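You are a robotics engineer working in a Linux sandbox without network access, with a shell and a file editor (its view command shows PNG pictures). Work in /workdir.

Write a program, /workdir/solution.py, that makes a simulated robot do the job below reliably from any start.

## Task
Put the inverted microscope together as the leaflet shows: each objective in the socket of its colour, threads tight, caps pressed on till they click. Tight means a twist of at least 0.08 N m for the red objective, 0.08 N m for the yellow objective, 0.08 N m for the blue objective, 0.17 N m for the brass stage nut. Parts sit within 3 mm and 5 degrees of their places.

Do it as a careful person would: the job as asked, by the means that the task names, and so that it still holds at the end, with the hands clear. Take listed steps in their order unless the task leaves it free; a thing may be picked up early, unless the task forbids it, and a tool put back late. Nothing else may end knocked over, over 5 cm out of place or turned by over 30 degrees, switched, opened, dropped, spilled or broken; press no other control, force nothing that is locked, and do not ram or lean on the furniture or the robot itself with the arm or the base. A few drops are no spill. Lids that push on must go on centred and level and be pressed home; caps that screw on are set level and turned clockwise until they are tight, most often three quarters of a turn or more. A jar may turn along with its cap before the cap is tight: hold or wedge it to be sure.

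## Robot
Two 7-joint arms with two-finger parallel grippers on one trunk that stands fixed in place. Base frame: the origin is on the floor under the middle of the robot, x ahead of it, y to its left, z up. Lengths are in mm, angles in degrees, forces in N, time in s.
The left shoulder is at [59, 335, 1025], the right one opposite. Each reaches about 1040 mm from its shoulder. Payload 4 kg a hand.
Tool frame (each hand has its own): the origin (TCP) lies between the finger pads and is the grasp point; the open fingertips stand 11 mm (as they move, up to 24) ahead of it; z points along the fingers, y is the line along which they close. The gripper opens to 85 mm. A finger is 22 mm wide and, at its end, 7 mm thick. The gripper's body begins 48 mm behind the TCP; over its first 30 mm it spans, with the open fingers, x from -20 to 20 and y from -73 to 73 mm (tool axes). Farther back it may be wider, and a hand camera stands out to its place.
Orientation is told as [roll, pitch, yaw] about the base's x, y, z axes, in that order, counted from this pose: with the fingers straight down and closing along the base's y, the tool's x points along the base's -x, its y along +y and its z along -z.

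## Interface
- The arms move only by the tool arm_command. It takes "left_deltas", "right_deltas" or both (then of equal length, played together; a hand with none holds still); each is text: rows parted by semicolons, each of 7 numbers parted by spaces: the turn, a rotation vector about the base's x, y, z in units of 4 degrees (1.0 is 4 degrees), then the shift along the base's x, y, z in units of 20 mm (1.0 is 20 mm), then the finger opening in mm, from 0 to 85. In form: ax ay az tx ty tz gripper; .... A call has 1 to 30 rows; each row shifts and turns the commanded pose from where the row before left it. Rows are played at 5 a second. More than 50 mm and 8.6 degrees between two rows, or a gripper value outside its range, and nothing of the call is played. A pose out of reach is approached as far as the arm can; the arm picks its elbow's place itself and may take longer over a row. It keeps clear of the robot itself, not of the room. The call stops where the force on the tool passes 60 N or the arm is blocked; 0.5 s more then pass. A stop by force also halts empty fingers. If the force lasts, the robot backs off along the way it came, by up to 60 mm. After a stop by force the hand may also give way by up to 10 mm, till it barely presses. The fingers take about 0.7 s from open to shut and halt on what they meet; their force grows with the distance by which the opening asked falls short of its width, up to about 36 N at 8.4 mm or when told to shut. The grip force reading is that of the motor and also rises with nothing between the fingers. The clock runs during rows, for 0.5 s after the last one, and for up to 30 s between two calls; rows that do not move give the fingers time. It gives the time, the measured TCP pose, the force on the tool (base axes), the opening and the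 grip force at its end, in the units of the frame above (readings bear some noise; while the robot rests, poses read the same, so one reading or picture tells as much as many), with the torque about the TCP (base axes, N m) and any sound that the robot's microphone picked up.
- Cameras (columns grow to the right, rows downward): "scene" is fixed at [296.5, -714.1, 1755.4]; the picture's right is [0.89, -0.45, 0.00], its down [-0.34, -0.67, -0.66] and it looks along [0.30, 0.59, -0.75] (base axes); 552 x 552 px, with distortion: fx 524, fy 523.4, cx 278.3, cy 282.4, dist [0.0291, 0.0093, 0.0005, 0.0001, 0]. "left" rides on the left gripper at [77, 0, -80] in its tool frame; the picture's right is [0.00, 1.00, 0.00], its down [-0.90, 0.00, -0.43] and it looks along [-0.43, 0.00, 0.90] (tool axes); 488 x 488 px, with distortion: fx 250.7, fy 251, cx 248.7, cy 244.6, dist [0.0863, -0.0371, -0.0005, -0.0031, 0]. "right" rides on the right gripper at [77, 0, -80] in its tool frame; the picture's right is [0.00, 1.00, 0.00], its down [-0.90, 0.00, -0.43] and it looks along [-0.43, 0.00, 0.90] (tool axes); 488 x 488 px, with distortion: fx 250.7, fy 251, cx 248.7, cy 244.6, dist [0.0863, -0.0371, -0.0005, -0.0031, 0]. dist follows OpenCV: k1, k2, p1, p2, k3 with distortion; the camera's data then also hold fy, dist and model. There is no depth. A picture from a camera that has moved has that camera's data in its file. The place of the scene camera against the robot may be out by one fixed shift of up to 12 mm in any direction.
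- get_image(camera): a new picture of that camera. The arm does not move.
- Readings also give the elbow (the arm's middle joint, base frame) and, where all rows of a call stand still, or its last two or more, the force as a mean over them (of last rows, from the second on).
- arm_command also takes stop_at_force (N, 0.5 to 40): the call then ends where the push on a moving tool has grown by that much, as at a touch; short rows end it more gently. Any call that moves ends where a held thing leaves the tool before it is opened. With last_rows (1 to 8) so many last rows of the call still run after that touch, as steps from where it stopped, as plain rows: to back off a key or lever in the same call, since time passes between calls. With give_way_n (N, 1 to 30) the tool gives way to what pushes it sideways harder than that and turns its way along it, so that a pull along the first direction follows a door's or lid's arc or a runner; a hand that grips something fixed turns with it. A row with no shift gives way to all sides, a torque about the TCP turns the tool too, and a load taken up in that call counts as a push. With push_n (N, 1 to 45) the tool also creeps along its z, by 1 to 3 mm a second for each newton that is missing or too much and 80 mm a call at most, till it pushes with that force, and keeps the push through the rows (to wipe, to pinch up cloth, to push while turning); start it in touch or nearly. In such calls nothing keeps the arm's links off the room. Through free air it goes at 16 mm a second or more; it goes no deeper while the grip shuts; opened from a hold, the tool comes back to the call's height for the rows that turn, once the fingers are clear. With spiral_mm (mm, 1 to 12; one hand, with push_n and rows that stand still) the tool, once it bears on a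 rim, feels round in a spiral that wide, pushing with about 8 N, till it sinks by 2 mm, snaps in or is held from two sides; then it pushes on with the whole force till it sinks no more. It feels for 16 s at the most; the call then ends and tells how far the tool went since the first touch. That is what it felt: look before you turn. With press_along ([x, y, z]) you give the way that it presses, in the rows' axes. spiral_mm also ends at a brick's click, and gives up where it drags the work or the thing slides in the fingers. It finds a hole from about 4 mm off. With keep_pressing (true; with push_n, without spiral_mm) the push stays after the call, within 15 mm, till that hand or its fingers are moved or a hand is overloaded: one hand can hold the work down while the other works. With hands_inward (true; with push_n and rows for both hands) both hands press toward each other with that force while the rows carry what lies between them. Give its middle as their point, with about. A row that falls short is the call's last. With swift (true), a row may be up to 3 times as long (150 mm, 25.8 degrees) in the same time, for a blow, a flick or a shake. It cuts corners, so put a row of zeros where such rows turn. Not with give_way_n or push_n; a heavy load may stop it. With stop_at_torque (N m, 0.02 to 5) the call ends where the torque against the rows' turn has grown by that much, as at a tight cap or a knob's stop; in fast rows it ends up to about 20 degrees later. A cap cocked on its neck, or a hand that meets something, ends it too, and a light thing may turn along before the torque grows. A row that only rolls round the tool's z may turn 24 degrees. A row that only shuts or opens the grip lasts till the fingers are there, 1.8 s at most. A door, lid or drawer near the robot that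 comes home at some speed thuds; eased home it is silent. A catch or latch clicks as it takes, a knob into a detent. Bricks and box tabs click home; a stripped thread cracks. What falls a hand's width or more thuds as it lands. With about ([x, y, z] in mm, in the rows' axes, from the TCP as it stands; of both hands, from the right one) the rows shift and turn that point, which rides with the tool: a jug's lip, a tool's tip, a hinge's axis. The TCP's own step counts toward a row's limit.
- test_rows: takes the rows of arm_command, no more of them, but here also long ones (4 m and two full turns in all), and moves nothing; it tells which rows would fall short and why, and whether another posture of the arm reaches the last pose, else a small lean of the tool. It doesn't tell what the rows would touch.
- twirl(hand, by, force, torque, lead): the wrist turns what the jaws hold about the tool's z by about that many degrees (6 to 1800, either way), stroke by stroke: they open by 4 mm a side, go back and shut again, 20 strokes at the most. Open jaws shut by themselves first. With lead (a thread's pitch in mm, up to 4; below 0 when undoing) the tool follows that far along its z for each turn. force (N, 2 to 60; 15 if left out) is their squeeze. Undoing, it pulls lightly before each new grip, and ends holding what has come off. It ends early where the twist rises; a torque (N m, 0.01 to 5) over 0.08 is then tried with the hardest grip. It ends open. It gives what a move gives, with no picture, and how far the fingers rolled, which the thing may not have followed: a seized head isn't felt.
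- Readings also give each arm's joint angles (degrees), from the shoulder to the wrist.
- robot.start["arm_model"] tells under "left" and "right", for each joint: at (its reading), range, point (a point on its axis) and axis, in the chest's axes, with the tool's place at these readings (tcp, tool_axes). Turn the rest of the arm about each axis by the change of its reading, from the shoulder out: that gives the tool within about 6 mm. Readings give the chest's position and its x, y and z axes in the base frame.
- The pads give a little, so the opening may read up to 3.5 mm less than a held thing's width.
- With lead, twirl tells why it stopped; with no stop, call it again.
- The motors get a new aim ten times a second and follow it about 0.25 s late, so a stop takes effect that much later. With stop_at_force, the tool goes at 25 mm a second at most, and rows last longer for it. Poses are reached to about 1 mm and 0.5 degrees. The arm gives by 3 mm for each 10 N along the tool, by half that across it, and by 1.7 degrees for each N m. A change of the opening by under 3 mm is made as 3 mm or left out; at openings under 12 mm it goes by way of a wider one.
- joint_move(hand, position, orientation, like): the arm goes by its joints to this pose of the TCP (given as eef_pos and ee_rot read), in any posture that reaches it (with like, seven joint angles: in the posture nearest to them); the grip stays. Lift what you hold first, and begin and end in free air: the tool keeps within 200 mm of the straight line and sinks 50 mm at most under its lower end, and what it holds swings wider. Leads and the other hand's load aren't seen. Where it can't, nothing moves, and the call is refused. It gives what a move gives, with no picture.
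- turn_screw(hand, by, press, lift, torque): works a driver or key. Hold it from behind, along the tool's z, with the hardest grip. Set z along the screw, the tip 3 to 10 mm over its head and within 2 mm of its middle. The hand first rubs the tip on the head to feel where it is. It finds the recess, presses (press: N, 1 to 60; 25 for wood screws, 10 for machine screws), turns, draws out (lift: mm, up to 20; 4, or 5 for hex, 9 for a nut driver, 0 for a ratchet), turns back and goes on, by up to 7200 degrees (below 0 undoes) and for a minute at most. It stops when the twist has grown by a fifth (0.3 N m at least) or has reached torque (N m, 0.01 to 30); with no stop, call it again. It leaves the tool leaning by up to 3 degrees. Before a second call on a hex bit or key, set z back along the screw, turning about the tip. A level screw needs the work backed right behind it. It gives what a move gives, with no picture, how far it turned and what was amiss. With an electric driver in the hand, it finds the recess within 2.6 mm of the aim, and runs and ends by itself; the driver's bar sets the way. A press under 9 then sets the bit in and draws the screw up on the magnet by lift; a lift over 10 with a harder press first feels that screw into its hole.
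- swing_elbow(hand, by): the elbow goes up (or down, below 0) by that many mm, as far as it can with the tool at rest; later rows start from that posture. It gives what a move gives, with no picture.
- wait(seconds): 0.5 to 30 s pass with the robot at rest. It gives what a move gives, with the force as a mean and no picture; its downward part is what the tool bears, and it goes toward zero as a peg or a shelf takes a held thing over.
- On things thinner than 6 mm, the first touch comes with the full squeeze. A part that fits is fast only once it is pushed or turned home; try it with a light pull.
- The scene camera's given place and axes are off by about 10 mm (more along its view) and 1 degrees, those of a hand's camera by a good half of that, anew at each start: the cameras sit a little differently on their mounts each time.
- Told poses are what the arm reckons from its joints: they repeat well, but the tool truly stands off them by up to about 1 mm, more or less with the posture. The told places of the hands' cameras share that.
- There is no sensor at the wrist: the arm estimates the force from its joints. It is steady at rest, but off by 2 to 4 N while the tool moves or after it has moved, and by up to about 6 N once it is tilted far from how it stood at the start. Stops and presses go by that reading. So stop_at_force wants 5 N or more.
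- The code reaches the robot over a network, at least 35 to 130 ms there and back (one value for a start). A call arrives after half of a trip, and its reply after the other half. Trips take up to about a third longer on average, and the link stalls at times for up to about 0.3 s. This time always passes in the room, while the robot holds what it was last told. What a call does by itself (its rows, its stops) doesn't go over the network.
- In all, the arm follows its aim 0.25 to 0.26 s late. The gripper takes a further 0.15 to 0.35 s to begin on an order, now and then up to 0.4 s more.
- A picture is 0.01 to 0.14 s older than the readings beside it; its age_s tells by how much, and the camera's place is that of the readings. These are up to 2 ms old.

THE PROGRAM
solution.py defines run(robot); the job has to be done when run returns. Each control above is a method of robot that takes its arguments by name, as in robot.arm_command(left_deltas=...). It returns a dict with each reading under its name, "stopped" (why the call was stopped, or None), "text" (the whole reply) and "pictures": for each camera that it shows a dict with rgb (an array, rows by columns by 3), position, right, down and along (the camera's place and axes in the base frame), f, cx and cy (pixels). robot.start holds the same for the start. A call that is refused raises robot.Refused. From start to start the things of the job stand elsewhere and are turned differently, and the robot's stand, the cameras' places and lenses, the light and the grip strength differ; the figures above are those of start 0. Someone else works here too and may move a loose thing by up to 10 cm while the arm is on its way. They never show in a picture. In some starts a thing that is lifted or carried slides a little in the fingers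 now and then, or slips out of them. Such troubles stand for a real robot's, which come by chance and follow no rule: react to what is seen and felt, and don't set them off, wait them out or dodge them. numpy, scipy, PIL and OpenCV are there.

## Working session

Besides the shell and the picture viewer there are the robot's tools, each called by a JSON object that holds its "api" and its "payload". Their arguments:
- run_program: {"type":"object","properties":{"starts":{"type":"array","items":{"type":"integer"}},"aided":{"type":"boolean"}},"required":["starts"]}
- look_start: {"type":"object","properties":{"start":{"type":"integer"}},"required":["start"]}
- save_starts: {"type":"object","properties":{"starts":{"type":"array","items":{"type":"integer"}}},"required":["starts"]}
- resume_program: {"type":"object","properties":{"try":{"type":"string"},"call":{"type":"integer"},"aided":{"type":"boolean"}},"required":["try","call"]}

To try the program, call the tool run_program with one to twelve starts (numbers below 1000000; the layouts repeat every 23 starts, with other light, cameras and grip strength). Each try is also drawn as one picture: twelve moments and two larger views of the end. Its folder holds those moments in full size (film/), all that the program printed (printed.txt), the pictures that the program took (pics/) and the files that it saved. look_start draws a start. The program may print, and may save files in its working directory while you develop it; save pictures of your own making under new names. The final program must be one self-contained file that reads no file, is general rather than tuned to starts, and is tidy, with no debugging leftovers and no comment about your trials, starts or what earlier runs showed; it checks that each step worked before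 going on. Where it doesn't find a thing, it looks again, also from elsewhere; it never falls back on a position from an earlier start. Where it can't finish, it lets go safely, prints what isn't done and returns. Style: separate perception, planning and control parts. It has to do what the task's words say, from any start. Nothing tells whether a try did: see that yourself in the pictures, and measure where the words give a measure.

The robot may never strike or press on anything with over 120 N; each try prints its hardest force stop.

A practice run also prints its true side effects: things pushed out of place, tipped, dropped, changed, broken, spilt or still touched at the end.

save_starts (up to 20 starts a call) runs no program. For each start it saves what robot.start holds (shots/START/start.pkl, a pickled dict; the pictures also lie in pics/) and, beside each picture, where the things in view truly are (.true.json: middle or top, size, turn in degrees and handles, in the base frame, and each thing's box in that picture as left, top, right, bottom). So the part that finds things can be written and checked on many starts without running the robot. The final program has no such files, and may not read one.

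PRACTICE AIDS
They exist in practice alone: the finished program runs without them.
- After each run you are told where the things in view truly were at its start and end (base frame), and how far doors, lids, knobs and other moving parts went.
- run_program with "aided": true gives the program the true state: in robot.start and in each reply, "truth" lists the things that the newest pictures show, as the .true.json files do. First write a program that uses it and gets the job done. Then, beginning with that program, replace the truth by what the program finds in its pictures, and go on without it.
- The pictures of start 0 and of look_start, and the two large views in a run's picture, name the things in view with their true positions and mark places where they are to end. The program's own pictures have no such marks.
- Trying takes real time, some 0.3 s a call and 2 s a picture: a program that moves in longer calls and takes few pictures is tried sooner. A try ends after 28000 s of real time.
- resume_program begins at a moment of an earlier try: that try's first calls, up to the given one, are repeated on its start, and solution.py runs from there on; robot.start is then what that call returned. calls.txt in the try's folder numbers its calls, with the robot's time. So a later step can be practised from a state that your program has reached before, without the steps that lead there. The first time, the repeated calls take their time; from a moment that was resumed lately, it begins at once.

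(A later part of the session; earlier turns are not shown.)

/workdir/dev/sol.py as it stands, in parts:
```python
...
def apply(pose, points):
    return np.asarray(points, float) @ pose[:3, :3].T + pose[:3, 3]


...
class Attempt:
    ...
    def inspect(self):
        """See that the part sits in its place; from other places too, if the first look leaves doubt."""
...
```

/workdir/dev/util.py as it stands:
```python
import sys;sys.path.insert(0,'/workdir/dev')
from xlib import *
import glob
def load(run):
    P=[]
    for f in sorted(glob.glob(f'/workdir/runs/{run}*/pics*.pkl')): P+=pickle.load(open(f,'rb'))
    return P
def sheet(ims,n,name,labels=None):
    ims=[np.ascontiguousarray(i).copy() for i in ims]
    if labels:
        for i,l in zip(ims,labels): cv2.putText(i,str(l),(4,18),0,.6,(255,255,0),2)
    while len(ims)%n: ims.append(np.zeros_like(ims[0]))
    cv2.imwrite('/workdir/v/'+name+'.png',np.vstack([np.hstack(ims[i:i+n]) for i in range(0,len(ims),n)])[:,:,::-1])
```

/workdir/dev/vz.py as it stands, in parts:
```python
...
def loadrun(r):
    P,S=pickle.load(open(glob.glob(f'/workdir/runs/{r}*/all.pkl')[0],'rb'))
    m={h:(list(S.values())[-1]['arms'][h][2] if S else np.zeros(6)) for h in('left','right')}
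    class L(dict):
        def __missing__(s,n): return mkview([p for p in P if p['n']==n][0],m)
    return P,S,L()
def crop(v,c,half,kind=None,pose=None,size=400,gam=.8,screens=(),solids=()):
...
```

```bash
cd /workdir && cat src/5_job.py dev/hook.py
```

```text
# ======================================================================================
# The job
# ======================================================================================

REST = {"left": shift(450, 480, 1200) @ pointing(15, 15), "right": shift(450, -480, 1200) @ pointing(-15, 15)}
WORKPLACE = shift(650, 0, BENCH)           # the middle of the stretch of bench that the arms reach
WAYS = {"right": -1, "left": 1}
ATTEMPTS = 5


class Workshop:
    """What is known of the bench, and how the hands get about on it to learn more."""

    def __init__(self, robot):
        self.robot = robot
        self.arms = {side: Arm(robot, side) for side in WAYS}
        self.base, self.parts = leaflet()
        self.fixtures = [solid.at(WORKPLACE) for solid in (BENCH_TOP, BACKDROP, UNSEEN)]
        self.surveys = 0

    def solids(self, but=None):
        return [solid for thing in [self.base, *self.parts] if thing is not but for solid in thing.solids]

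    def obstacles(self, but=None):
        return self.solids(but) + self.fixtures

    def travel(self, arm, goal, part=None, held=None):
        """Take a hand to a pose around all obstacles; `held` is the pose in it of a carried part."""
        load = np.vstack([s.at(held).surface(12) for s in part.kind.solids]) if part else np.zeros((0, 3))
        poses = route(arm.side, arm.pose, goal, max(arm.opening, arm.width), self.obstacles(part), load)
        if poses is None:
            raise Setback(f"there is no clear way for the {arm.side} hand")
        arm.move(poses)

    def use(self, side):
        """The arm of that side, with the other one out of its way."""
        for other in self.arms.values():
            if other.side != side and norm((other.pose - REST[other.side])[:3, 3]) > 20:
                self.travel(other, REST[other.side])
        return self.arms.get(side)

    def look_at(self, arm, target, distance, heading=0, lean=25):
        """A list with a picture of a point, or an empty one if the hand cannot get a view of it."""
        tool = viewpoint(arm.side, target, distance, self.obstacles(), heading, lean)
        if tool is None:
            return []
        arm.opening = OPEN
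        self.travel(arm, tool)
        return [arm.look()]

    def overviews(self):
        """Pictures of the whole workplace: first the scene camera's, then the hands'."""
        yield View(self.robot.get_image(camera="scene")["pictures"]["scene"], np.zeros(6))
        for y, (side, way) in itertools.product((100, 350), WAYS.items()):
            yield from self.look_at(self.use(side), apply(WORKPLACE, (0, y * way, 0)), 420, 0, 30)

    def find_base(self):
        sightings = (spot_base(view, WORKPLACE[:2, 3], (250, 500)) for view in self.overviews())
        self.base.pose = next((pose for pose in sightings if pose is not None), None)
        if self.base.pose is None:
            raise Setback("the microscope's base is nowhere to be seen")

    def calibrate(self, arm):
        """Learn how a hand's camera sits on its mount, and where the base is, from views of the base."""
        views, sightings = [], []
        for x, y, heading, lean in ((20, 0, 100, 25), (-10, -100, 45, 30), (-40, 0, 0, 45),
                                    (-10, 100, -45, 30), (20, 0, -100, 25), (60, 0, 0, 20)):
            for view in self.look_at(arm, apply(self.base.pose, (x, y, 90)), 260, heading, lean):
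                pose = spot_base(view, self.base.pose[:2, 3], (90, 90))
                if pose is not None:
                    views.append(view)
                    sightings.append(pose)
        if len(views) < 3:
            raise Setback(f"the {arm.side} camera does not make out the microscope's base")
        self.base.pose = fit_mount(views, sightings)
        self.base.views += views

    def chart(self, side):
        """A chart of the bench on one side of the base. Each survey takes it from other places."""
        arm, way, views = self.use(side), WAYS[side], []
        aside = apply(turn(137 * self.surveys * Z), 50 * X * (self.surveys > 0))
        for x, y, z, heading in ((70, 170, 140, 0), (50, 240, 0, 60), (-70, 310, 0, 0), (50, 380, 0, -60)):
            views += self.look_at(arm, apply(self.base.pose, aside + (x, y * way, z)), 340 - z / 2, heading * way, 20)
        return Chart(views, self.base.pose @ shift(10, 340 * way, 0), (260, 270))

    def survey(self):
        """Look the bench over: forget the parts that are gone from their spots, and find those that lack a pose."""
        charts, loose = [self.chart(side) for side in WAYS], [part for part in self.parts if not part.done]
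        self.surveys += 1
        for part in (part for part in loose if part.pose is not None):
            views = min(charts, key=lambda chart: norm((chart.frame - part.pose)[:3, 3])).views
            part.pose = fit(part.kind, part.pose, views, FLAT, (2, 2), self.solids(part))
            if support(part.kind, part.pose, views, self.solids(part)) < SEEN:
                note("gone", part.kind.name, part.pose[:3, 3])
                part.pose = None
        for bar in (0.8, SEEN):
            kinds = dict.fromkeys(part.kind for part in loose if part.pose is None)
            matches = [(share, pose, kind) for kind in kinds for chart in charts
                       for share, pose in chart.find(kind, self.solids()) if share > bar]
            for share, pose, kind in sorted(matches, key=lambda match: -match[0]):
                part = next((p for p in loose if p.kind is kind and p.pose is None), None)
                if part and gap(apply(pose, [(0, 0, kind.height / 2)]), np.zeros(1), self.solids()) > 6:
                    part.pose = pose
                    note("found", kind.name, share, pose[:3, 3]) if share < .85 or self.surveys > 1 else 0

    def take_stock(self):
        """Find the base and all parts."""
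        for arm in self.arms.values():
            with suppress(Setback):
                arm.unwind(REST[arm.side])
        self.find_base()
        self.fixtures = [solid.at(self.base.pose) for solid in (BENCH_TOP, BACKDROP, UNSEEN)]
        for side in ("left", "right"):
            self.calibrate(self.use(side))
        while self.surveys < 3 and any(part.pose is None for part in self.parts):
            self.survey()
        self.fixtures = [solid.at(self.base.pose) for solid in (BENCH_TOP, BACKDROP)]
        self.fixtures += [p.kind.stand.at(p.pose) for p in self.parts if p.kind.stand and p.pose is not None]

    def measure(self, arm, thing):
        """Refine the pose of a thing in the microscope by the camera of the hand that will work on it."""
        if sum(view.mount is arm.mount for view in thing.views) < 2:
            top = apply(thing.pose, thing.kind.edges.point.mean(0))
            thing.views += self.look_at(arm, top, 170, 30) + self.look_at(arm, top, 170, -30)
        views = [view for view in thing.views if view.mount is arm.mount]
        if views:
            thing.pose = fit(thing.kind, thing.pose, views, FLAT, (4, 2, 2), self.solids(thing))


class Attempt:
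    """One go at taking a part to its place and fastening it there."""

    def __init__(self, shop, part):
        if part.pose is None:
            raise Setback("it is nowhere to be seen")
        plan = plan_transfer(part, shop.obstacles(part))
        if plan is None:
            raise Setback("no grasp takes it to its place")
        self.shop, self.part, self.kind = shop, part, part.kind
        self.pick, self.place = plan
        self.grip, self.arm = self.pick.grip, shop.use(self.pick.side)
        self.home = self.held = self.first_view = None
        note("plan", self.pick.side, angle(self.pick.grasp[:3, 2], -Z), bearing((part.pose @ self.pick.grasp)[:, 0]), bearing((part.place @ self.place.grasp)[:, 0]), self.place.stroke, self.pick.cost, self.place.cost)

    def perform(self):
        arm, part, kind = self.arm, self.part, self.kind
        self.shop.measure(arm, part.parent)
        goal, clicks = part.place @ self.place.grasp @ inv(self.pick.grasp), arm.clicks
        try:
            self.take()
            self.carry(goal, kind.entry)
            insert(arm, goal, self.held, kind.entry, kind.travel)
            if kind.fastening == "screw":
                screw_down(arm, shift((arm.pose @ self.held - goal)[:3, 3]) @ goal, kind.travel, self.place)
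            part.pose, self.held = goal @ turn(-kind.sag * Y), None
            if kind.fastening == "click" and arm.clicks == clicks:
                self.click()
        except Setback:
            self.back_out()
            raise
        self.let_go()
        self.inspect()
        part.done = True

    def take(self):
        """Look at the part from close by, close the jaws on it and lift it."""
        arm, part, kind = self.arm, self.part, self.kind
        arm.opening = self.grip.wide
        self.shop.travel(arm, standoff(arm.side, part.pose @ self.pick.grasp, part.pose, kind.lift))
        views, screens = [arm.look()], self.shop.solids(part)
        pose = fit(kind, part.pose, views, FLAT, (7, 4, 2, 2), screens)
        note("close look", support(kind, pose, views, screens), pose[:3, 3], (pose - part.pose)[:2, 3])
        if not support(kind, pose, views, screens) > SEEN:
            raise Setback("it is no longer where it was")
        tool = pose @ self.pick.grasp
        arm.move(arm.line(raised(tool, pose, kind.lift), 15))
        if arm.touch(tool, 4, 8):
            raise Setback("the fingers met something on the way down")
        arm.jaws(self.grip.shut)
        self.first_view = arm.look()
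        pose = fit(kind, pose, [self.first_view], (0.3, 0.3, 0.01, 0.01, 0.01, 0.3), (5, 3, 2))
        note("width", arm.width, arm.read("finger_force"), support(kind, pose, [self.first_view]))
        if not self.grip.fits(arm.width) or not support(kind, pose, [self.first_view]) > GLIMPSED:
            raise Setback("the fingers did not close on it")
        self.home = part.pose = pose
        self.held = along_pads(inv(arm.pose) @ pose @ self.pick.grasp) @ inv(self.pick.grasp)
        arm.move(arm.line(raised(tool, pose, kind.lift), 8))

    def carry(self, goal, entry):
        """Bring the held part over a pose, and see how it lies in the fingers by then."""
        arm = self.arm
        over = raised(goal @ inv(self.held), goal, entry + HOVER)
        self.shop.travel(arm, within_reach(arm.side, raised(over, goal, 20)), self.part, self.held)
        held = track_in_hand(self.kind, self.held, self.first_view, arm.look())
        if held is None or not self.grip.fits(arm.width):
            raise Setback("it slipped in the fingers")
        self.held = held
        arm.move(arm.line(raised(goal @ inv(held), goal, entry + HOVER), 10))

    def click(self):
        """Press a held cap home: in the grip as far as that holds, then with the fingertips on its top."""
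        arm, kind, pose = self.arm, self.kind, self.part.pose
        if press(arm, pose[:3, 2], 0.7 * arm.read("finger_force"), 2.5):
            return
        arm.jaws(self.grip.loose)
        arm.move(arm.line(raised(arm.pose, pose, kind.height - self.grip.low + 8), 8))
        arm.jaws(kind.rim)
        if not any(press_on_top(arm, pose, on_top(kind, self.place)) for _ in range(3)):
            raise Setback("it does not click")

    def let_go(self):
        arm, pose = self.arm, self.part.pose
        arm.jaws(max(self.grip.loose, arm.opening))
        tool = arm.pose
        arm.move([*arm.line(within_reach(arm.side, raised(tool, pose, self.kind.lift)), 8),
                  standoff(arm.side, tool, pose, self.kind.lift)])

    def inspect(self):
        """See that the part sits in its place; from other places too, if the first look leaves doubt."""
        part, screens = self.part, self.shop.solids(self.part)
        part.views = [self.arm.look()]
        part.pose = fit(self.kind, part.pose, part.views, FLAT, screens=screens)
        note("inspect", support(self.kind, part.pose, part.views, screens), (part.pose - part.place)[:3, 3])
        if not support(self.kind, part.pose, part.views, screens) > SEEN:
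            self.shop.measure(self.arm, part)
            note("again", support(self.kind, part.pose, part.views, screens), (part.pose - part.place)[:3, 3])
        if not support(self.kind, part.pose, part.views, screens) > GLIMPSED or norm((part.pose - part.place)[:3, 3]) > 4:
            raise Setback("it does not sit in its place")

    def holding(self):
        return self.held is not None and (
            self.arm.width > self.grip.shut + 2
            or track_in_hand(self.kind, self.held, self.first_view, self.arm.look()) is not None)

    def back_out(self):
        """After a setback, put a part that is still held back where it came from, and get the hand clear."""
        arm = self.arm
        note("back out", arm.look() and "", __import__("sys").exception())
        if self.holding():
            self.part.pose = arm.pose @ self.held
            try:
                if not arm.touch(within_reach(arm.side, raised(arm.pose, self.part.pose, self.kind.entry + HOVER)), 4, 15):
                    self.carry(self.home, self.kind.lift - 12)
                    self.part.pose = self.home
                    insert(arm, self.home, self.held, self.kind.lift - 12, 0)
            except Setback:
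                arm.touch(shift(0, 0, BENCH - arm.pose[2, 3]) @ arm.pose, 4, 8)
                self.part.pose = shift((arm.pose @ self.held)[:3, 3])
        self.let_go()


def install(shop, part):
    """Put one part in its place. After each setback the bench is looked over anew."""
    for attempt in range(ATTEMPTS):
        try:
            if attempt:
                shop.survey()
            return Attempt(shop, part).perform()
        except Setback as setback:
            print(f"{part.kind.name}: {setback}")
    raise Setback(f"the {part.kind.name} could not be put in its place")


def run(robot):
    shop = Workshop(robot)
    try:
        shop.take_stock()
        for part in shop.parts:
            install(shop, part)
    except Setback as setback:
        print(f"Giving up: {setback}")
    with suppress(Setback):
        shop.use(None)
    left = [part.kind.name for part in shop.parts if not part.done]
    print("Not done: " + ", ".join(left) if left else "The microscope is assembled.")


# ---------------------------------------------------------------- development harness
import pickle, time, traceback, os, copy
np.set_printoptions(precision=2, suppress=True, linewidth=200)
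NOTES = []
def note(*a):
    NOTES.append(' '.join(['  '] + [('%.2f' % v if isinstance(v, (float, np.floating)) else str(v)) for v in a]))
class Spy:
    def __init__(s, robot):
        s.r = robot; s.start = robot.start; s.Refused = robot.Refused; s.n = 0; s.pics = []; s.log = []; s.last = robot.start; s.tag = ''; s.truth = None
    def __getattr__(s, name):
        def call(**kw):
            s.n += 1
            o = getattr(s.r, name)(**kw)
            if name == 'get_image':
                p = o['pictures'][kw['camera']]
                s.pics.append(dict(p, cam=kw['camera'], n=s.n, tag=s.tag, truth=o.get('truth'), state={k: v for k, v in s.last.items() if k not in ('pictures', 'text')}))
                s.truth = o.get('truth'); s.log.append('%d picture %s' % (s.n, kw['camera']))
            else:
                s.last = o; h = kw.get('hand') or ('right' if 'right_deltas' in kw else 'left')
                ex = {k: v for k, v in o.items() if not k.startswith(('left', 'right', 'chest', 'stops so')) and k not in ('text', 't', 'truth', 'pictures') and v is not None}
                s.log.append(' '.join(map(str, [s.n, o['t'], h[0], kw.get(h + '_deltas', '').count(';') + 1, {k: v for k, v in kw.items() if 'deltas' not in k and k not in ('position', 'orientation', 'like', 'press_along')} or '', o[h + '_eef_pos'], o[h + '_ee_rot'], 'F', o[h + '_ft_force'], 'T', o[h + '_wrist_torque'], 'w', o[h + '_gripper_width'], o[h + '_finger_force'], 'q', [int(v) for v in o[h + '_joint angles']], ex or ''])).replace(', ', ','))
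                snd = {k: v for k, v in ex.items() if k != 'stopped' and 'as much as was asked' not in str(v) and 'torque grew' not in str(v)}
                if snd: note('   !', s.n, str(snd)[:200])
            return o
        return call
_vi = View.__init__
def _init(s, picture, mount, tool=None, opening=OPEN):
    _vi(s, picture, mount, tool, opening); s.args = (dict(picture), tool, opening)
View.__init__ = _init
def dump(job):
    side = lambda v: [a.side for a in job.arms.values() if a.mount is v.mount][0]
    return dict(n=job.robot.n, arms={k: (a.aim.copy(), a.opening, a.mount.copy(), {x: y for x, y in a.reading.items() if x != 'pictures'}) for k, a in job.arms.items()},
                things=[(copy.copy(t.pose), t.done, [(side(v), v.args) for v in t.views]) for t in [job.base, *job.parts]],
                fixtures=[(s.pose, s.half, s.round) for s in job.fixtures])
def restore(job, d):
    for k, (aim, op, m, rd) in d['arms'].items():
        a = job.arms[k]; a.aim, a.opening, a.reading = aim, op, rd; a.mount[:] = m
    for t, (pose, done, vs) in zip([job.base, *job.parts], d['things']):
        t.pose, t.done, t.views = pose, done, [View(a[0], job.arms[s].mount, *a[1:]) for s, a in vs]
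    job.fixtures = [Solid(*s) for s in d['fixtures']]; job.surveys = 1
    job.robot.n = d['n']
RESUME = None; LAST = 99; SKIP = ()
_run, _install, _stock, _ai = run, install, Workshop.take_stock, Attempt.__init__
STATES = {}
class Enough(BaseException): pass
def _ainit(s, job, part):
    STATES[('call', job.robot.n)] = dump(job); note('attempt at call', job.robot.n); _ai(s, job, part)
Attempt.__init__ = _ainit
def install(job, part):
    i = job.parts.index(part)
    if part.done: return
    STATES.setdefault(i, dump(job))
    if i > LAST: raise Enough
    if i in SKIP: part.done = True; return
    job.robot.tag = '%d %s' % (i, part.kind.name); job.robot.log.append('== ' + job.robot.tag)
    NOTES.append('== %d %s call %d t %s' % (i, part.kind.name, job.robot.n, job.robot.last.get('t')))
    _install(job, part)
    T = [t for t in job.robot.truth or [] if t['name'].replace('port ', '') == part.kind.name]
    if T:
        c = apply(part.pose, ({HEAD: -15.7, PILLAR: -57}.get(part.kind, 0), 0, part.kind.height / 2)); t = min(T, key=lambda t: norm(c - t['centre']))
        note('TRUTH', apply(inv(job.base.pose), t['centre']).round(1), 'tilt', t['tilt'], 'yaw', t['yaw'], 'err', (c - t['centre']).round(1))
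def stock(job):
    global JOB
    JOB = job
    if RESUME: restore(job, RESUME)
    else:
        _stock(job); note('mounts', *[a.mount for a in job.arms.values()], job.base.pose[:3, 3], bearing(job.base.pose[:, 0]))
Workshop.take_stock = stock
def run(robot):
    T0 = time.time(); spy = Spy(robot)
    try: _run(spy)
    except Enough: pass
    except Exception: print("\n".join(l for l in traceback.format_exc().split("\n") if "^^" not in l)[-420:])
    finally:
        note('END t', spy.last.get('t'), 'real', int(time.time() - T0), 'cpu', int(time.process_time()), 'calls', spy.n, 'pics', len(spy.pics))
        open('notes.txt', 'w').write('\n'.join(NOTES) + '\n'); open('log.txt', 'w').write('\n'.join(spy.log) + '\n')
        STATES['end'] = dump(JOB); pickle.dump((spy.pics, STATES), open('all.pkl', 'wb'))
```

```bash
cd /workdir && cat dev/vz.py dev/ed.py; for s in 3 7 4; do echo "#### $s"; cut -c1-220 runs/016_start$s/notes.txt | head -50; done
```

```text
import util,pickle,time,glob,sys
from sol import *
from util import sheet
def mkview(p,m):
    h=p['cam']
    if h=='scene': v=View(p,np.zeros(6))
    else:
        T=shift(p['state'][h+'_eef_pos']);T[:3,:3]=util.rpy2R(p['state'][h+'_ee_rot']);v=View(p,m[h],T,p['state'][h+'_gripper_width'])
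    v.p=p;return v
def loadrun(r):
    P,S=pickle.load(open(glob.glob(f'/workdir/runs/{r}*/all.pkl')[0],'rb'))
    m={h:(list(S.values())[-1]['arms'][h][2] if S else np.zeros(6)) for h in('left','right')}
    class L(dict):
        def __missing__(s,n): return mkview([p for p in P if p['n']==n][0],m)
    return P,S,L()
def crop(v,c,half,kind=None,pose=None,size=400,gam=.8,screens=(),solids=()):
    q=v.project(np.array([c],float))[0];h=half*v.focal[0]/apply(inv(v.pose),c)[2];k=size/(2*h)
    im=cv2.warpAffine(v.p['rgb'],np.array([[k,0,size/2-k*q[0]],[0,k,size/2-k*q[1]]]),(size,size),flags=cv2.INTER_CUBIC)
    im=(255*(im/255.)**gam).astype('uint8')
    def dots(X,col):
        for u,cl in zip((v.project(X)-q)*k+size/2,col):
            if np.abs(u).max()<5000: cv2.circle(im,(int(u[0]*16),int(u[1]*16)),20,cl,-1,cv2.LINE_AA,4)
    if kind:
        E=visible_edges(kind,pose,v,screens)
        if len(E): dots(E.point,[(0,255,0) if g>4 else (255,0,255) for g in match_edges(E,v,1.5)[2]])
    for s in solids: X=s.surface(8);dots(X,[(255,160,0)]*len(X))
    return im
def old():
    P=util.load('004');M,B=pickle.load(open('m004c.pkl','rb'));return P,(lambda i:mkview(P[i],M))
def tune(edge_fn,x0,poses,views,span=3):
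    """fit free numbers of an edge model; poses: one per view"""
    x=np.array(x0,float)
    for sp in (span,2,2,1.5):
        M=[]
        for p,v in zip(poses,views):
            E=edge_fn(*x).at(p);away=(unit(E.point-v.pose[:3,3])*E.out).sum(1)
            ok=v.shows(E.point)&np.choose(E.side+1,[away<-.2,True,away>.02]);f,a,g=match_edges(E,v,sp);M.append((p,v,f,a,ok&(g>4)))
        res=lambda x:np.concatenate([((v.project(edge_fn(*x).at(p).point)-f)*a).sum(1)[ok] for p,v,f,a,ok in M])
        x=least_squares(res,x,loss='cauchy',f_scale=.5).x
    print('tune',x,len(res(x)),np.median(np.abs(res(x))).round(2));return x
def sub(f,a,b):
    f='/workdir/src/'+{'h':'0_head','m':'1_models','p':'2_perception','l':'3_planning','c':'4_control','j':'5_job'}[f]+'.py' if len(f)==1 else f
    s=open(f).read();assert s.count(a)==1,(f,a,s.count(a));open(f,'w').write(s.replace(a,b))
#### 3
   mounts [-2.02 -1.72  8.33  0.21  1.01 -0.18] [-1.5   0.61  4.72  0.1  -0.11  0.15] [666.91  34.33 900.03] -6.48
== 0 black socket stopper call 45 t 85.1
   attempt at call 45
   plan left 10.00 -6.47 -26.48 0 14.13 9.63
   close look 1.00 [549.21 225.28 906.52] [ 0.91 -0.3 ]
   width 22.80 38.8 0.96
   in hand 0.53 [ 0.59  0.   -0.18] [0.   0.48 0.  ] 0.95 0.66
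   insert 0.20 [ 0.69 -0.51]
      ! 62 {'heard': 'snap'}
   press -1.60 24.70 True
   inspect 0.55 [ 0.27 -1.69  0.  ]
   again 0.23 [ 0.28 -1.59  0.  ]
   gone black socket stopper [633.33  33.87 972.52]
   found black socket stopper 0.65 [901.07 299.4  906.54]
   attempt at call 88
   attempt at call 106
   attempt at call 124
   attempt at call 142
   END t 308.90 real 561 cpu 102 calls 143 pics 59
#### 7
   found blue dish ring 0.84 [732.67 555.59 899.99]
   mounts [ 2.38  2.39 -5.82  0.23 -0.58  0.26] [ 3.42 -1.48  5.66 -0.16  0.06  0.04] [641.36 144.62 899.99] 4.23
== 0 black socket stopper call 45 t 82.7
   attempt at call 45
   plan left 10.00 -45.76 -25.77 0 13.91 9.85
   close look 1.00 [505.65 257.66 906.49] [-0.14  0.45]
   width 22.80 33.3 0.96
   in hand 0.12 [ 0.45  0.   -0.41] [ 0.    0.39 -0.  ] 0.96 0.63
   insert 0.20 [ 0.33 -0.53]
   press -0.30 21.50 False
      ! 61 {'heard': 'snap'}
   top 1.49
   press -0.60 52.20 False
   top 1.59
   press -0.50 53.60 False
   top 1.39
   press -0.50 52.40 False
   back out  it does not click
   gone black socket stopper [607.14 142.24 972.49]
   attempt at call 112
   attempt at call 130
   attempt at call 148
   attempt at call 166
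   END t 330.10 real 585 cpu 97 calls 167 pics 57
#### 4
   found binocular head 0.80 [568.35 -53.06 899.97]
   mounts [ 3.14 -0.63  9.4   0.09 -0.7  -0.34] [ 6.35  4.34  2.29 -0.86 -0.41  0.29] [642.84 154.83 899.97] 5.91
== 0 black socket stopper call 45 t 82.2
   attempt at call 45
   plan left 10.00 -34.08 -24.09 0 13.53 9.82
   close look 1.00 [500.43 274.51 906.47] [0.41 0.23]
   width 22.70 44.5 0.95
   in hand 1.21 [0.9  0.   0.02] [ 0.    0.86 -0.  ] 1.00 0.55
   insert -0.00 [0.77 0.04]
      ! 60 {'heard': 'snap'}
   press -1.40 30.20 True
   inspect 0.59 [ 0.36 -1.78  0.  ]
   TRUTH [-32.2   0.4  82. ] tilt 0 yaw -70.00 err [-0.4 -2.2 -0. ]
== 1 red objective call 64 t 137.2
   attempt at call 64
   plan left 10.00 65.92 95.82 110 6.98 22.36
   close look 1.00 [483.41 373.09 906.47] [0.39 0.13]
   width 22.40 44.8 1.00
   in hand 0.17 [-0.09  0.    0.17] [-0.   -0.07  0.  ] 1.00 1.00
   insert -0.30 [ 0.36 -0.66]
   stroke 1086.77 8.17
   stroke 1094.94 7.33
   inspect 1.00 [ 0.72 -0.19  0.  ]
   TRUTH [ 1.3 33.1 89. ] tilt 0 yaw -46.00 err [-0.6 -0.5 -0.1]
== 2 yellow objective call 103 t 258.1
   attempt at call 103
   plan left 5.00 -4.08 -4.18 110 4.10 18.10
   close look 1.00 [491.65 323.57 906.47] [ 0.56 -0.02]
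   width 22.40 44.5 1.00
      ! 111 {'heard': 'thud', 'stopped in row 7 (left hand)': 'the held thing left the tool; the commanded pose is now the measured one'}
   back out  the left arm was stopped: stopped in row 7 (left hand): the held thing left the tool; the commanded pose is now the measured one
   in hand 0.10 [-0.32  0.    0.37] [-0.  -0.2 -0. ] 1.00 nan
   gone yellow objective [491.83 324.33 906.47]
   attempt at call 133
   attempt at call 151
   attempt at call 169
   attempt at call 187
   END t 429.60 real 668 cpu 115 calls 188 pics 65
```

```bash
cd /workdir && cut -c1-200 runs/016_start13/notes.txt; ls runs/016_start13
```

```text
   found binocular head 0.81 [622.14  26.58 900.  ]
   mounts [ -0.51  -7.26 -13.83  -0.12   0.05  -0.01] [-0.72 -3.94  7.09 -0.11 -0.02 -0.67] [610.67 227.14 900.  ] 13.16
== 0 black socket stopper call 45 t 81.8
   attempt at call 45
   plan left 10.00 -26.84 -16.84 0 13.56 9.77
   close look 1.00 [431.44 335.74 906.49] [ 0.29 -0.97]
   width 22.80 38.6 0.97
   in hand 0.95 [0.26 0.   0.39] [0.   0.13 0.  ] 0.97 0.74
   insert 0.09 [ 0.16 -0.26]
      ! 61 {'heard': 'snap'}
   press -1.40 23.80 True
   inspect 0.58 [ 0.87 -1.59  0.  ]
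   TRUTH [-32.5   0.6  82. ] tilt 0 yaw -68.00 err [ 0.5 -2.3 -0. ]
== 1 red objective call 65 t 136.6
   attempt at call 65
   plan left 10.00 73.16 103.05 110 6.84 22.41
   close look 1.00 [410.25 434.13 906.49] [1.08 0.  ]
   width 22.40 39.1 1.00
   in hand 0.16 [ 0.06  0.   -0.16] [0.   0.01 0.  ] 1.00 1.00
   insert -0.60 [0.39 0.22]
   stroke 1087.65 6.22
   stroke 1093.87 8.12
   inspect 1.00 [0.78 0.25 0.  ]
   TRUTH [ 0.6 33.  89. ] tilt 0 yaw -41.00 err [ 0.2  0.1 -0.1]
== 2 yellow objective call 107 t 261.5
   attempt at call 107
   plan left 10.00 3.16 3.04 120 4.19 17.12
   close look 0.98 [420.6  384.68 906.49] [ 0.55 -0.88]
   width 22.40 38.2 0.99
   in hand 0.79 [-0.24  0.   -0.62] [ 0.   -0.45  0.  ] 0.99 1.00
   insert -0.39 [ 0.58 -0.46]
   stroke 1065.71 26.98
   stroke 1092.69 6.22
   inspect 1.00 [ 0.42 -0.72  0.  ]
   TRUTH [34.  -0.4 93. ] tilt 0 yaw -71.00 err [-0.6 -0.6  0.4]
== 3 blue objective call 147 t 380.4
   attempt at call 147
   plan left 10.00 23.16 23.03 120 4.01 18.75
   close look 1.00 [398.69 482.39 906.49] [ 0.72 -0.26]
   width 22.40 38.5 0.97
   in hand 0.27 [-0.18  0.   -0.28] [ 0.  -0.3  0. ] 1.00 1.00
   insert -0.80 [ 0.35 -0.43]
   stroke 1082.30 6.52
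   stroke 1088.82 25.60
   inspect 0.84 [ 0.46 -0.54  0.  ]
   TRUTH [  0.8 -32.7  97. ] tilt 0 yaw -77.00 err [-0.3 -1.  -0.1]
== 4 stage plate call 185 t 502.5
   attempt at call 185
   plan left 10.00 -76.63 -76.97 0 10.56 6.69
   close look 1.00 [554.77 465.17 914.2 ] [-0.09 -0.44]
   width 10.10 39.1 0.95
   in hand 0.88 [-0.17  0.    0.62] [ 0.   -0.11 -0.  ] 0.98 0.81
   insert 0.58 [-0.23 -0.28]
   inspect 0.95 [-0.72 -0.33  0.  ]
   TRUTH [ 33.   -0.1 139. ] tilt 0 yaw -77.00 err [-0.7 -0.2 -0.2]
== 5 brass stage nut call 203 t 528.0
   attempt at call 203
   plan left 10.00 53.15 23.06 120 4.82 25.05
   close look 1.00 [396.19 550.67 899.99] [ 0.69 -0.04]
   width 24.90 39.0 0.97
   in hand 0.43 [0.03 0.   0.34] [-0.    0.29  0.  ] 0.97 0.80
   insert 0.71 [0.54 0.3 ]
   stroke 2170.77 12.64
   stroke 2183.41 14.18
   inspect 1.00 [ 0.73 -0.28  0.  ]
   TRUTH [ 33.2 -70.  144. ] tilt 0 yaw -97.00 err [ 0.6 -0.3 -0.3]
== 6 brass stage nut call 265 t 744.4
   attempt at call 265
   plan left 10.00 43.15 3.03 120 4.02 23.74
   close look 1.00 [396.97 644.83 899.99] [ 0.64 -0.21]
   width 0.00 27.8 nan
   back out  the fingers did not close on it
   gone brass stage nut [396.33 645.05 899.99]
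   found brass stage nut 0.97 [449.97 710.66 899.98]
   attempt at call 292
   plan left 10.00 43.03 3.04 120 4.03 23.74
   close look 1.00 [450.96 710.47 899.98] [ 0.99 -0.19]
   width 24.30 38.2 1.00
   in hand 0.81 [0.15 0.   0.36] [-0.    0.02  0.  ] 1.00 0.77
   insert 0.07 [ 0.29 -0.11]
   stroke 587.30 12.38
   stroke 2155.66 12.00
   stroke 2167.66 10.32
   inspect 1.00 [ 0.54 -0.7   0.  ]
   TRUTH [ 33.9  70.5 144. ] tilt 0 yaw -112.00 err [-0.2 -1.3 -0.3]
== 7 blue dish ring call 354 t 1008.6
   attempt at call 354
   plan left 10.00 33.17 -7.12 0 4.07 13.36
   close look 1.00 [501.7  643.32 900.  ] [ 0.65 -0.93]
   width 51.70 38.3 0.93
   in hand 0.43 [-0.12  0.   -0.21] [ 0.   -0.39  0.  ] 0.93 0.93
   insert 0.09 [-0.65  0.18]
   inspect 1.00 [-0.34 -0.18 -0.  ]
   TRUTH [ 32.2   1.1 139. ] tilt 0 yaw -138.00 err [ 0.1 -1.6 -0.2]
== 8 pink culture dish call 374 t 1040.0
   attempt at call 374
   plan left 10.00 13.12 -6.99 0 4.09 20.21
   close look 0.84 [646.82 496.46 900.  ] [ 0.71 -0.97]
   width 35.50 19.0 0.91
   in hand 0.79 [-0.14  0.    0.65] [ 0.   -0.05  0.  ] 0.96 0.92
   insert -0.30 [-0.07 -0.3 ]
   inspect 0.75 [ 0.19 -0.83 -0.  ]
   TRUTH [ 32.    0.1 149. ] tilt 0 yaw -111.00 err [-0.1 -1.2  0.6]
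== 9 binocular head call 393 t 1067.8
   attempt at call 393
   plan left 5.00 -98.81 -76.96 0 6.81 6.42
   close look 0.73 [622.2   25.76 900.  ] [-0.88 -0.7 ]
   width 56.00 38.9 0.74
   in hand 1.03 [ 1.36  0.   -1.31] [0.   0.77 0.  ] 0.72 0.89
   insert -0.07 [ 0.28 -0.09]
   inspect 0.83 [-0.58 -0.18 -0.  ]
   TRUTH [-123.   -0.  137.] tilt 0 yaw -77.00 err [-1.2 -0.4 -0.6]
== 10 eyepiece call 410 t 1096.2
   attempt at call 410
   plan right 10.00 23.20 55.60 0 4.22 6.27
   close look 1.00 [ 630.57 -153.94  900.  ] [-0.15 -0.35]
   width 30.80 38.5 0.99
   in hand 0.82 [ 0.15  0.   -0.92] [ 0.   -0.23 -0.  ] 0.99 1.00
   insert 0.82 [0.65 0.47]
   inspect 1.00 [-0.28 -0.06 -0.24]
   TRUTH [-156.8   31.4  171. ] tilt 40 yaw -39.00 err [ 0.2 -0.1 -1. ]
== 11 eyepiece call 430 t 1133.2
   attempt at call 430
   plan right 10.00 33.19 42.72 0 4.12 6.49
   close look 1.00 [513.3   -1.78 900.  ] [ 0.06 -0.05]
   width 30.80 38.9 1.00
   in hand 0.67 [-0.16  0.   -0.28] [ 0.  -0.8 -0. ] 1.00 0.96
   insert 0.95 [0.42 0.16]
   inspect 1.00 [-0.2  -0.41 -0.24]
   TRUTH [-156.9  -31.2  171. ] tilt 40 yaw -66.00 err [ 0.5  0.1 -1. ]
== 12 red cap call 446 t 1157.2
   attempt at call 446
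   plan left 10.00 -36.84 -16.71 0 4.49 11.78
   close look 1.00 [538.22 -89.44 900.  ] [-0.79 -0.43]
   width 29.60 38.6 0.89
   in hand 0.15 [ 0.41  0.   -0.41] [0.   0.07 0.  ] 1.00 0.95
   insert -0.59 [0.4  0.37]
   press -1.00 25.60 False
   top 2.00
      ! 475 {'heard': 'snap'}
   press -1.50 25.20 True
   inspect 1.00 [1.15 0.45 0.  ]
== 13 grey eyecup call 480 t 1208.3
   attempt at call 480
   plan right 10.00 23.12 55.56 0 4.20 7.38
   close look 0.98 [ 599.57 -102.34  900.  ] [ 0.29 -0.55]
   width 26.00 3.7 0.67
   in hand 0.80 [0.25 0.   0.04] [ 0.   -1.77 -0.  ] 0.65 0.57
   insert 0.16 [0.1  0.09]
      ! 500 {'heard': 'snap'}
   press -1.43 22.42 True
   inspect 0.54 [0.32 0.19 0.3 ]
   again 0.65 [-0.1   0.46  0.01]
   TRUTH [-175.2   31.6  192. ] tilt 40 yaw -57.00 err [ 0.8  0.3 -1. ]
== 14 grey eyecup call 508 t 1252.6
   attempt at call 508
   plan right 10.00 13.15 42.71 0 4.36 7.73
   close look 0.98 [ 591.7  -250.48  900.  ] [ 0.02 -0.57]
   width 26.00 3.9 0.56
   in hand 7.42 [-0.6   0.   -4.72] [-0.    0.34  0.  ] 0.62 0.71
   insert 7.91 [0.02 0.22]
      ! 526 {'the right tool went since the first touch': [0.9, -5.5, -3.1]}
   after spiral 5.35 [-3.11 -3.83]
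   insert 9.09 [-1.09  1.21]
      ! 531 {'the right tool went since the first touch': [2.7, -2.2, -4.5], 'stopped in row 2 (right hand)': 'it sank and bears again, or is held from two sides; the commanded pose is now the measure
   after spiral 4.34 [-2.49 -1.  ]
   insert 7.52 [ 1.82 -0.61]
      ! 535 {'the right tool went since the first touch': [-2.4, -3.7, -2.2]}
   after spiral 4.44 [-2.7  -2.33]
   insert 6.72 [1.65 0.82]
      ! 542 {'the right tool went since the first touch': [-2.0, -1.1, -4.7]}
   after spiral 4.22 [-2.17  1.41]
   insert 4.15 [-0.78  0.06]
      ! 549 {'the right tool went since the first touch': [1.9, -2.5, 0.0]}
   after spiral 3.45 [-0.38 -3.01]
   insert 4.07 [ 0.79 -2.1 ]
      ! 554 {'the right tool went since the first touch': [-1.0, -2.0, -1.9]}
   after spiral 3.55 [-1.24 -2.14]
   back out  it does not go in
   in hand 2.36 [ 0.95  0.   -0.  ] [ 0.   -2.73 -0.  ] 0.42 0.92
   insert 3.59 [ 0.06 -0.27]
      ! 566 {'the right tool went since the first touch': [0.0, -0.5, 0.0]}
   after spiral 3.59 [-0.12 -0.65]
   insert 3.67 [-0.33  0.71]
      ! 571 {'the right tool went since the first touch': [-0.1, 0.0, 0.1]}
   after spiral 3.77 [-0.27  0.73]
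   insert 3.66 [ 0.95 -0.99]
      ! 576 {'the right tool went since the first touch': [-0.1, -0.1, 0.0]}
   after spiral 3.60 [ 1.07 -1.16]
   insert 3.68 [0.72 2.23]
      ! 582 {'the right tool went since the first touch': [0.2, -0.7, 0.0]}
   after spiral 3.88 [0.65 1.53]
   insert 3.77 [-2.34  0.48]
      ! 586 {'the right tool went since the first touch': [0.3, 0.0, 0.0]}
   after spiral 3.79 [-1.94  0.34]
   insert 3.78 [ 1.18 -2.52]
      ! 590 {'the right tool went since the first touch': [0.0, 0.6, 0.0]}
   after spiral 3.60 [ 1.46 -1.94]
   attempt at call 610
   plan right 10.00 10.00 42.71 0 4.03 7.73
   close look 0.98 [ 593.24 -250.03  903.87] [ 0.43 -1.3 ]
   width 26.00 2.8 0.45
   in hand 10.50 [-0.71  0.   -6.86] [-0.   -1.36 -0.  ] 0.65 0.55
      ! 625 {'heard': 'snap'}
   insert 2.83 [-0.59 -2.27]
      ! 628 {'the right tool went since the first touch': [-0.5, -1.5, -0.2]}
   after spiral 3.25 [-1.09 -3.24]
   insert 3.57 [-1.01  0.18]
      ! 635 {'the right tool went since the first touch': [3.3, -2.7, 1.1]}
   after spiral 2.80 [ 1.08 -2.75]
   attempt at call 654
   plan right 10.00 66.92 55.57 0 5.73 7.54
   close look 0.70 [ 452.74  156.51 1085.76] [ 1.35 -2.13]
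   width 34.80 32.8 0.83
   in hand 0.31 [-0.18  0.    0.13] [-0.    0.46 -0.  ] 0.88 0.84
   insert -1.80 [0.79 0.02]
   press -2.00 21.22 False
   top 1.27
   press -5.30 51.28 False
      ! 684 {'stopped in row 4 (right hand)': 'the held thing left the tool; the commanded pose is now the measured one'}
   top 1.23
   press -5.46 53.59 False
      ! 694 {'stopped in row 4 (right hand)': 'the held thing left the tool; the commanded pose is now the measured one'}
   top 0.99
   press -5.57 55.31 False
      ! 707 {'stopped in row 2 (right hand)': 'the held thing left the tool; the commanded pose is now the measured one'}
   back out  it does not click
   attempt at call 727
   plan right 10.00 55.57 55.57 0 7.08 7.54
   close look 0.41 [ 448.33  158.98 1082.64] [ 1.16 -0.62]
   back out  it is no longer where it was
   attempt at call 750
   plan right 10.00 55.57 55.57 0 7.08 7.54
   close look 0.36 [ 447.96  159.23 1082.38] [ 0.79 -0.37]
   back out  it is no longer where it was
   END t 1835.00 real 2010 cpu 131 calls 757 pics 150
all.pkl
calls.txt
film
film.png
log.txt
notes.txt
pics
printed.txt
solution.py
```

```bash
cd /workdir && sed -n '/^5[5-9] /p;/^6[0-6] /p' runs/016_start7/log.txt | cut -c1-230; echo; sed -n '/^51[0-9] /p;/^52[0-6] /p;/^61[0-9] /p;/^62[0-8] /p' runs/016_start13/log.txt | cut -c1-200
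cd dev; cat > a1.py <<'E'
from vz import *
P,S,V=loadrun('016_start13')
ns=[p['n'] for p in P if 480<p['n']<660 and p['state'][p['cam']+'_gripper_width']<40]
print(ns)
ims=[crop(V[n],apply(V[n].tool,(0,0,15)),40) for n in ns]
sheet(ims,'v/a.png',4) if 0 else None
import inspect;print(inspect.getsource(sheet))
E
python a1.py
```

```text
55 126.3 l 3  [606.4,143.7,1016.7] [0.0,10.0,154.3] F [0.0,-1.6,-0.4] T [0.35,0.11,0.22] w 22.8 32.7 q [21,30,5,71,-5,68,10] 
56 127.3 l 2  [606.0,143.9,1013.1] [0.0,9.9,154.3] F [0.0,-0.9,-1.0] T [0.13,0.18,0.13] w 22.8 32.6 q [21,30,5,71,-5,67,10] 
57 129.1 l 8 {'stop_at_force': 6} [606.6,143.8,1006.9] [0.0,10.0,154.3] F [0.2,-1.5,0.3] T [0.33,0.19,0.07] w 22.8 32.8 q [21,31,5,72,-4,66,10] {'stopped': "stopped in row 6 (left hand): the force on the tool changed by as much as
58 130.4 l 4  [606.5,143.8,1006.8] [-0.1,10.3,154.3] F [-2.4,-0.7,10.8] T [0.36,0.26,0.07] w 22.8 32.9 q [21,31,5,72,-4,66,10] 
59 131.8 l 4  [606.4,143.8,1006.6] [-0.1,10.8,154.3] F [-4.7,0.2,21.5] T [0.36,0.29,0.07] w 22.8 32.9 q [21,30,5,73,-5,65,10] 
60 132.7 l 2  [606.2,143.9,1006.8] [-0.1,10.5,154.3] F [0.6,-1.2,-0.3] T [0.22,0.17,0.13] w 22.8 32.9 q [21,30,5,73,-4,65,10] 
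61 133.9 l 1  [606.1,143.9,1006.7] [-0.1,10.5,154.3] F [0.4,-1.2,-1.4] T [0.23,0.19,0.14] w 31.5 0.1 q [21,30,5,73,-4,65,10] {'heard': 'snap'}
62 135.2 l 4  [606.1,144.1,1025.7] [-0.1,10.5,154.3] F [0.8,-2.3,-1.5] T [0.33,0.15,0.1] w 31.5 0.1 q [21,30,5,70,-4,69,10] 
63 136.6 l 1  [606.1,144.1,1025.7] [-0.1,10.5,154.3] F [0.8,-2.2,-1.6] T [0.32,0.14,0.1] w 0.0 26.3 q [21,30,5,70,-4,69,10] 
64 137.9 l 4  [615.5,142.2,1024.2] [0.2,10.0,174.2] F [-0.4,-1.2,-1.0] T [0.22,-0.05,0.12] w 0.0 26.8 q [25,32,11,67,-4,70,-9] 
65 139.5 l 7 {'stop_at_force': 6} [615.9,142.1,1018.8] [0.2,9.9,174.2] F [0.3,-1.7,0.6] T [0.33,0.17,0.14] w 0.0 23.2 q [25,32,11,68,-4,70,-9] {'stopped': "stopped in row 5 (left hand): the force on the tool changed by as much as 
66 140.9 l 4  [615.8,142.1,1018.7] [0.3,10.2,174.2] F [-1.7,-1.0,10.5] T [0.37,0.29,0.14] w 0.0 23.0 q [25,32,11,68,-4,69,-9] 

510 picture right
511 1259.2 r 10  [402.8,121.4,1156.1] [-13.1,21.3,-160.8] F [1.1,-1.1,-0.6] T [0.04,0.35,0.14] w 84.7 0.0 q [39,18,-20,70,9,67,-37] 
512 picture right
513 1263.1 r 16  [583.0,-252.4,984.4] [-0.1,10.1,-166.7] F [1.9,-0.5,1.2] T [-0.12,0.66,0.05] w 51.7 0.0 q [0,26,-11,85,4,58,1] 
514 picture right
515 1264.6 r 4  [588.0,-251.2,950.5] [-0.1,10.1,-166.7] F [0.4,-0.7,1.3] T [-0.07,0.35,0.04] w 51.7 0.0 q [0,28,-10,88,5,53,0] 
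516 1266.3 r 6 {'stop_at_force': 8} [587.8,-251.1,926.0] [-0.1,10.1,-166.7] F [2.5,0.0,2.0] T [-0.1,0.45,0.23] w 51.7 0.1 q [1,30,-10,90,5,49,0] 
517 1267.7 r 1  [587.9,-251.1,926.4] [-0.1,10.1,-166.7] F [2.2,0.2,2.4] T [-0.1,0.47,0.19] w 26.0 3.9 q [1,30,-10,90,5,49,0] 
518 picture right
519 1269.3 r 5  [588.4,-251.1,950.7] [-0.1,10.1,-166.7] F [1.3,-0.7,0.1] T [0.07,0.33,-0.01] w 26.0 3.7 q [0,28,-10,87,5,53,0] 
520 1273.3 r 17  [410.8,147.7,1128.4] [18.8,46.6,-137.5] F [-0.5,1.5,1.1] T [-0.07,0.13,-0.39] w 26.0 3.5 q [63,18,-12,89,56,55,-66] 
521 picture right
522 1274.7 r 4  [427.0,151.9,1110.2] [18.7,46.5,-137.5] F [-2.0,1.8,0.8] T [-0.26,0.1,-0.27] w 34.4 32.3 q [62,20,-11,90,58,52,-68] 
523 1275.6 r 2  [429.2,152.6,1108.2] [18.7,46.6,-137.5] F [-1.5,1.4,0.9] T [-0.12,-0.01,-0.09] w 34.8 35.4 q [62,20,-11,90,58,52,-68] 
524 1276.8 r 3  [430.2,152.9,1107.6] [18.7,46.6,-137.5] F [-1.2,1.5,0.8] T [-0.11,-0.06,-0.08] w 34.8 35.5 q [62,20,-11,90,58,52,-68] 
525 1278.0 r 9 {'stop_at_force': 6} [430.4,153.1,1107.3] [18.7,46.6,-137.5] F [-1.1,1.1,0.7] T [0.12,-0.06,-0.1] w 34.8 35.2 q [62,20,-11,90,58,51,-68] {'stopped': "stopped in row 4 (right hand): the 
526 1295.2 r 2 {'push_n': 12,'spiral_mm': 4} [431.9,147.9,1104.1] [17.2,48.0,-138.2] F [-3.3,6.2,8.7] T [0.36,0.01,0.06] w 34.8 35.6 q [61,19,-10,93,60,48,-71] {'the right tool went since the first to
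610 picture left
611 1577.2 l 9  [449.7,479.9,1200.6] [-0.2,15.2,-165.1] F [0.6,-0.1,-0.4] T [0.25,0.17,-0.12] w 85.1 0.0 q [-6,3,17,76,-3,85,8] 
612 1581.2 r 13  [583.1,-251.6,989.5] [0.2,10.0,-170.0] F [0.8,-1.0,0.1] T [0.17,0.42,0.3] w 51.1 0.1 q [11,25,4,85,-2,59,3] 
613 picture right
614 1582.7 r 4  [589.6,-251.5,954.4] [0.2,10.0,-170.0] F [0.8,0.1,1.4] T [-0.02,0.52,0.13] w 51.1 0.1 q [10,28,3,87,-2,54,3] 
615 1584.5 r 6 {'stop_at_force': 8} [589.9,-251.7,930.9] [0.2,10.0,-170.0] F [1.0,0.7,2.5] T [0.03,0.48,0.17] w 51.1 0.2 q [10,29,3,89,-2,50,4] 
616 1585.6 r 1  [590.0,-251.7,931.1] [0.1,10.0,-170.0] F [0.6,0.7,3.2] T [0.12,0.33,0.07] w 26.0 2.8 q [10,29,3,89,-2,50,4] 
617 picture right
618 1587.2 r 5  [590.0,-251.5,954.6] [0.2,10.0,-170.0] F [1.0,0.3,-0.2] T [0.0,0.38,0.08] w 26.0 3.0 q [10,28,3,87,-2,54,3] 
619 1591.2 r 17  [410.2,148.1,1130.5] [18.6,46.7,-137.3] F [-0.8,0.6,0.8] T [-0.09,0.15,-0.07] w 26.0 3.6 q [74,17,3,90,50,51,-62] 
620 picture right
621 1593.3 r 4  [426.4,152.5,1112.4] [18.9,48.2,-136.4] F [-3.8,1.3,4.6] T [-0.2,-0.03,-0.21] w 34.0 35.1 q [74,18,4,92,54,46,-66] 
622 1594.2 r 2  [427.1,153.7,1112.3] [19.6,48.2,-136.4] F [-11.4,-2.3,10.6] T [-0.31,-0.12,-0.31] w 34.0 36.2 q [74,19,4,92,54,47,-67] 
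623 1595.4 r 3  [428.5,154.4,1111.2] [19.3,48.3,-136.5] F [-15.1,-3.2,15.7] T [-0.41,-0.04,-0.27] w 34.4 36.9 q [74,19,4,92,54,46,-67] 
624 1596.5 r 3  [429.4,154.8,1110.3] [19.2,48.0,-136.7] F [-16.2,-1.9,19.8] T [-0.45,0.01,-0.34] w 34.4 37.5 q [73,19,4,91,54,46,-66] 
625 1597.7 r 3  [435.3,151.8,1102.5] [18.8,48.0,-137.0] F [-11.1,0.3,14.8] T [-0.34,0.04,-0.21] w 33.6 35.8 q [73,19,4,93,54,45,-67] {'heard': 'snap'}
626 1598.8 r 3  [435.2,151.7,1102.4] [19.1,47.8,-136.7] F [-4.6,2.1,8.0] T [-0.22,-0.02,-0.17] w 33.6 35.5 q [73,19,4,93,54,45,-67] 
627 1600.0 r 6 {'stop_at_force': 6} [435.1,151.6,1102.5] [19.1,48.0,-136.6] F [-2.6,3.4,4.4] T [-0.16,0.02,-0.3] w 33.6 35.8 q [73,19,4,93,55,44,-67] {'stopped': "stopped in row 3 (right hand): the fo
628 1617.1 r 2 {'push_n': 12,'spiral_mm': 4} [434.8,150.2,1102.5] [19.9,48.2,-134.7] F [-1.0,8.5,10.5] T [-0.09,-0.09,0.08] w 33.6 36.1 q [72,19,4,94,56,43,-67] {'the right tool went since the first t
[491, 494, 518, 521, 555, 558, 617, 620]
def sheet(ims,n,name,labels=None):
    ims=[np.ascontiguousarray(i).copy() for i in ims]
    if labels:
        for i,l in zip(ims,labels): cv2.putText(i,str(l),(4,18),0,.6,(255,255,0),2)
    while len(ims)%n: ims.append(np.zeros_like(ims[0]))
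    cv2.imwrite('/workdir/v/'+name+'.png',np.vstack([np.hstack(ims[i:i+n]) for i in range(0,len(ims),n)])[:,:,::-1])
```

```bash
cd /workdir/dev; cat > a1.py <<'E'
from vz import *
P,S,V=loadrun('016_start13')
ns=[p['n'] for p in P if 480<p['n']<660 and p['state'][p['cam']+'_gripper_width']<40]
sheet([crop(V[n],apply(V[n].tool,(0,0,15)),45,size=330) for n in ns],4,'a',ns)
E
python a1.py; sed -n '/^10[7-9] /p;/^11[0-6] /p' ../runs/016_start4/log.txt | cut -c1-200
```

```text
107 268.9 l 6 {'stop_at_force': 8} [490.4,323.3,956.2] [-0.1,4.8,176.2] F [-0.6,1.4,0.5] T [-0.17,-0.18,0.2] w 39.7 0.1 q [9,18,11,102,-4,54,7] 
108 270.0 l 1  [490.5,323.3,956.3] [-0.3,5.2,176.2] F [-1.4,1.7,0.3] T [-0.21,-0.3,0.14] w 22.4 44.5 q [9,18,11,102,-4,54,7] 
109 picture left
110 271.5 l 4  [490.5,322.8,980.3] [0.0,4.9,176.2] F [-0.1,0.8,-0.4] T [-0.02,-0.09,0.06] w 22.4 44.8 q [9,16,11,99,-4,59,7] 
111 273.6 l 16  [548.1,271.2,1089.1] [-0.2,4.7,176.2] F [-1.3,0.3,-1.0] T [-0.07,-0.3,0.07] w 0.0 36.4 q [13,21,10,72,-3,81,0] {'stopped': 'stopped in row 7 (left hand): the held thing left the tool; 
112 picture left
113 picture left
114 275.2 l 1  [547.9,271.3,1089.4] [-0.1,4.8,176.2] F [-0.4,0.2,-1.0] T [-0.06,-0.16,0.1] w 32.0 0.0 q [13,21,10,72,-3,81,0] 
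115 277.0 l 6  [544.5,270.8,1148.6] [-0.1,4.9,176.2] F [-0.6,0.0,1.1] T [0.05,-0.13,0.04] w 32.0 0.1 q [13,20,10,62,-3,92,0] 
116 279.4 l 9  [449.6,480.4,1200.7] [0.0,15.2,-164.8] F [0.2,-0.3,-0.5] T [0.08,-0.12,0.11] w 32.0 0.1 q [-4,3,20,76,-3,84,9] 
```

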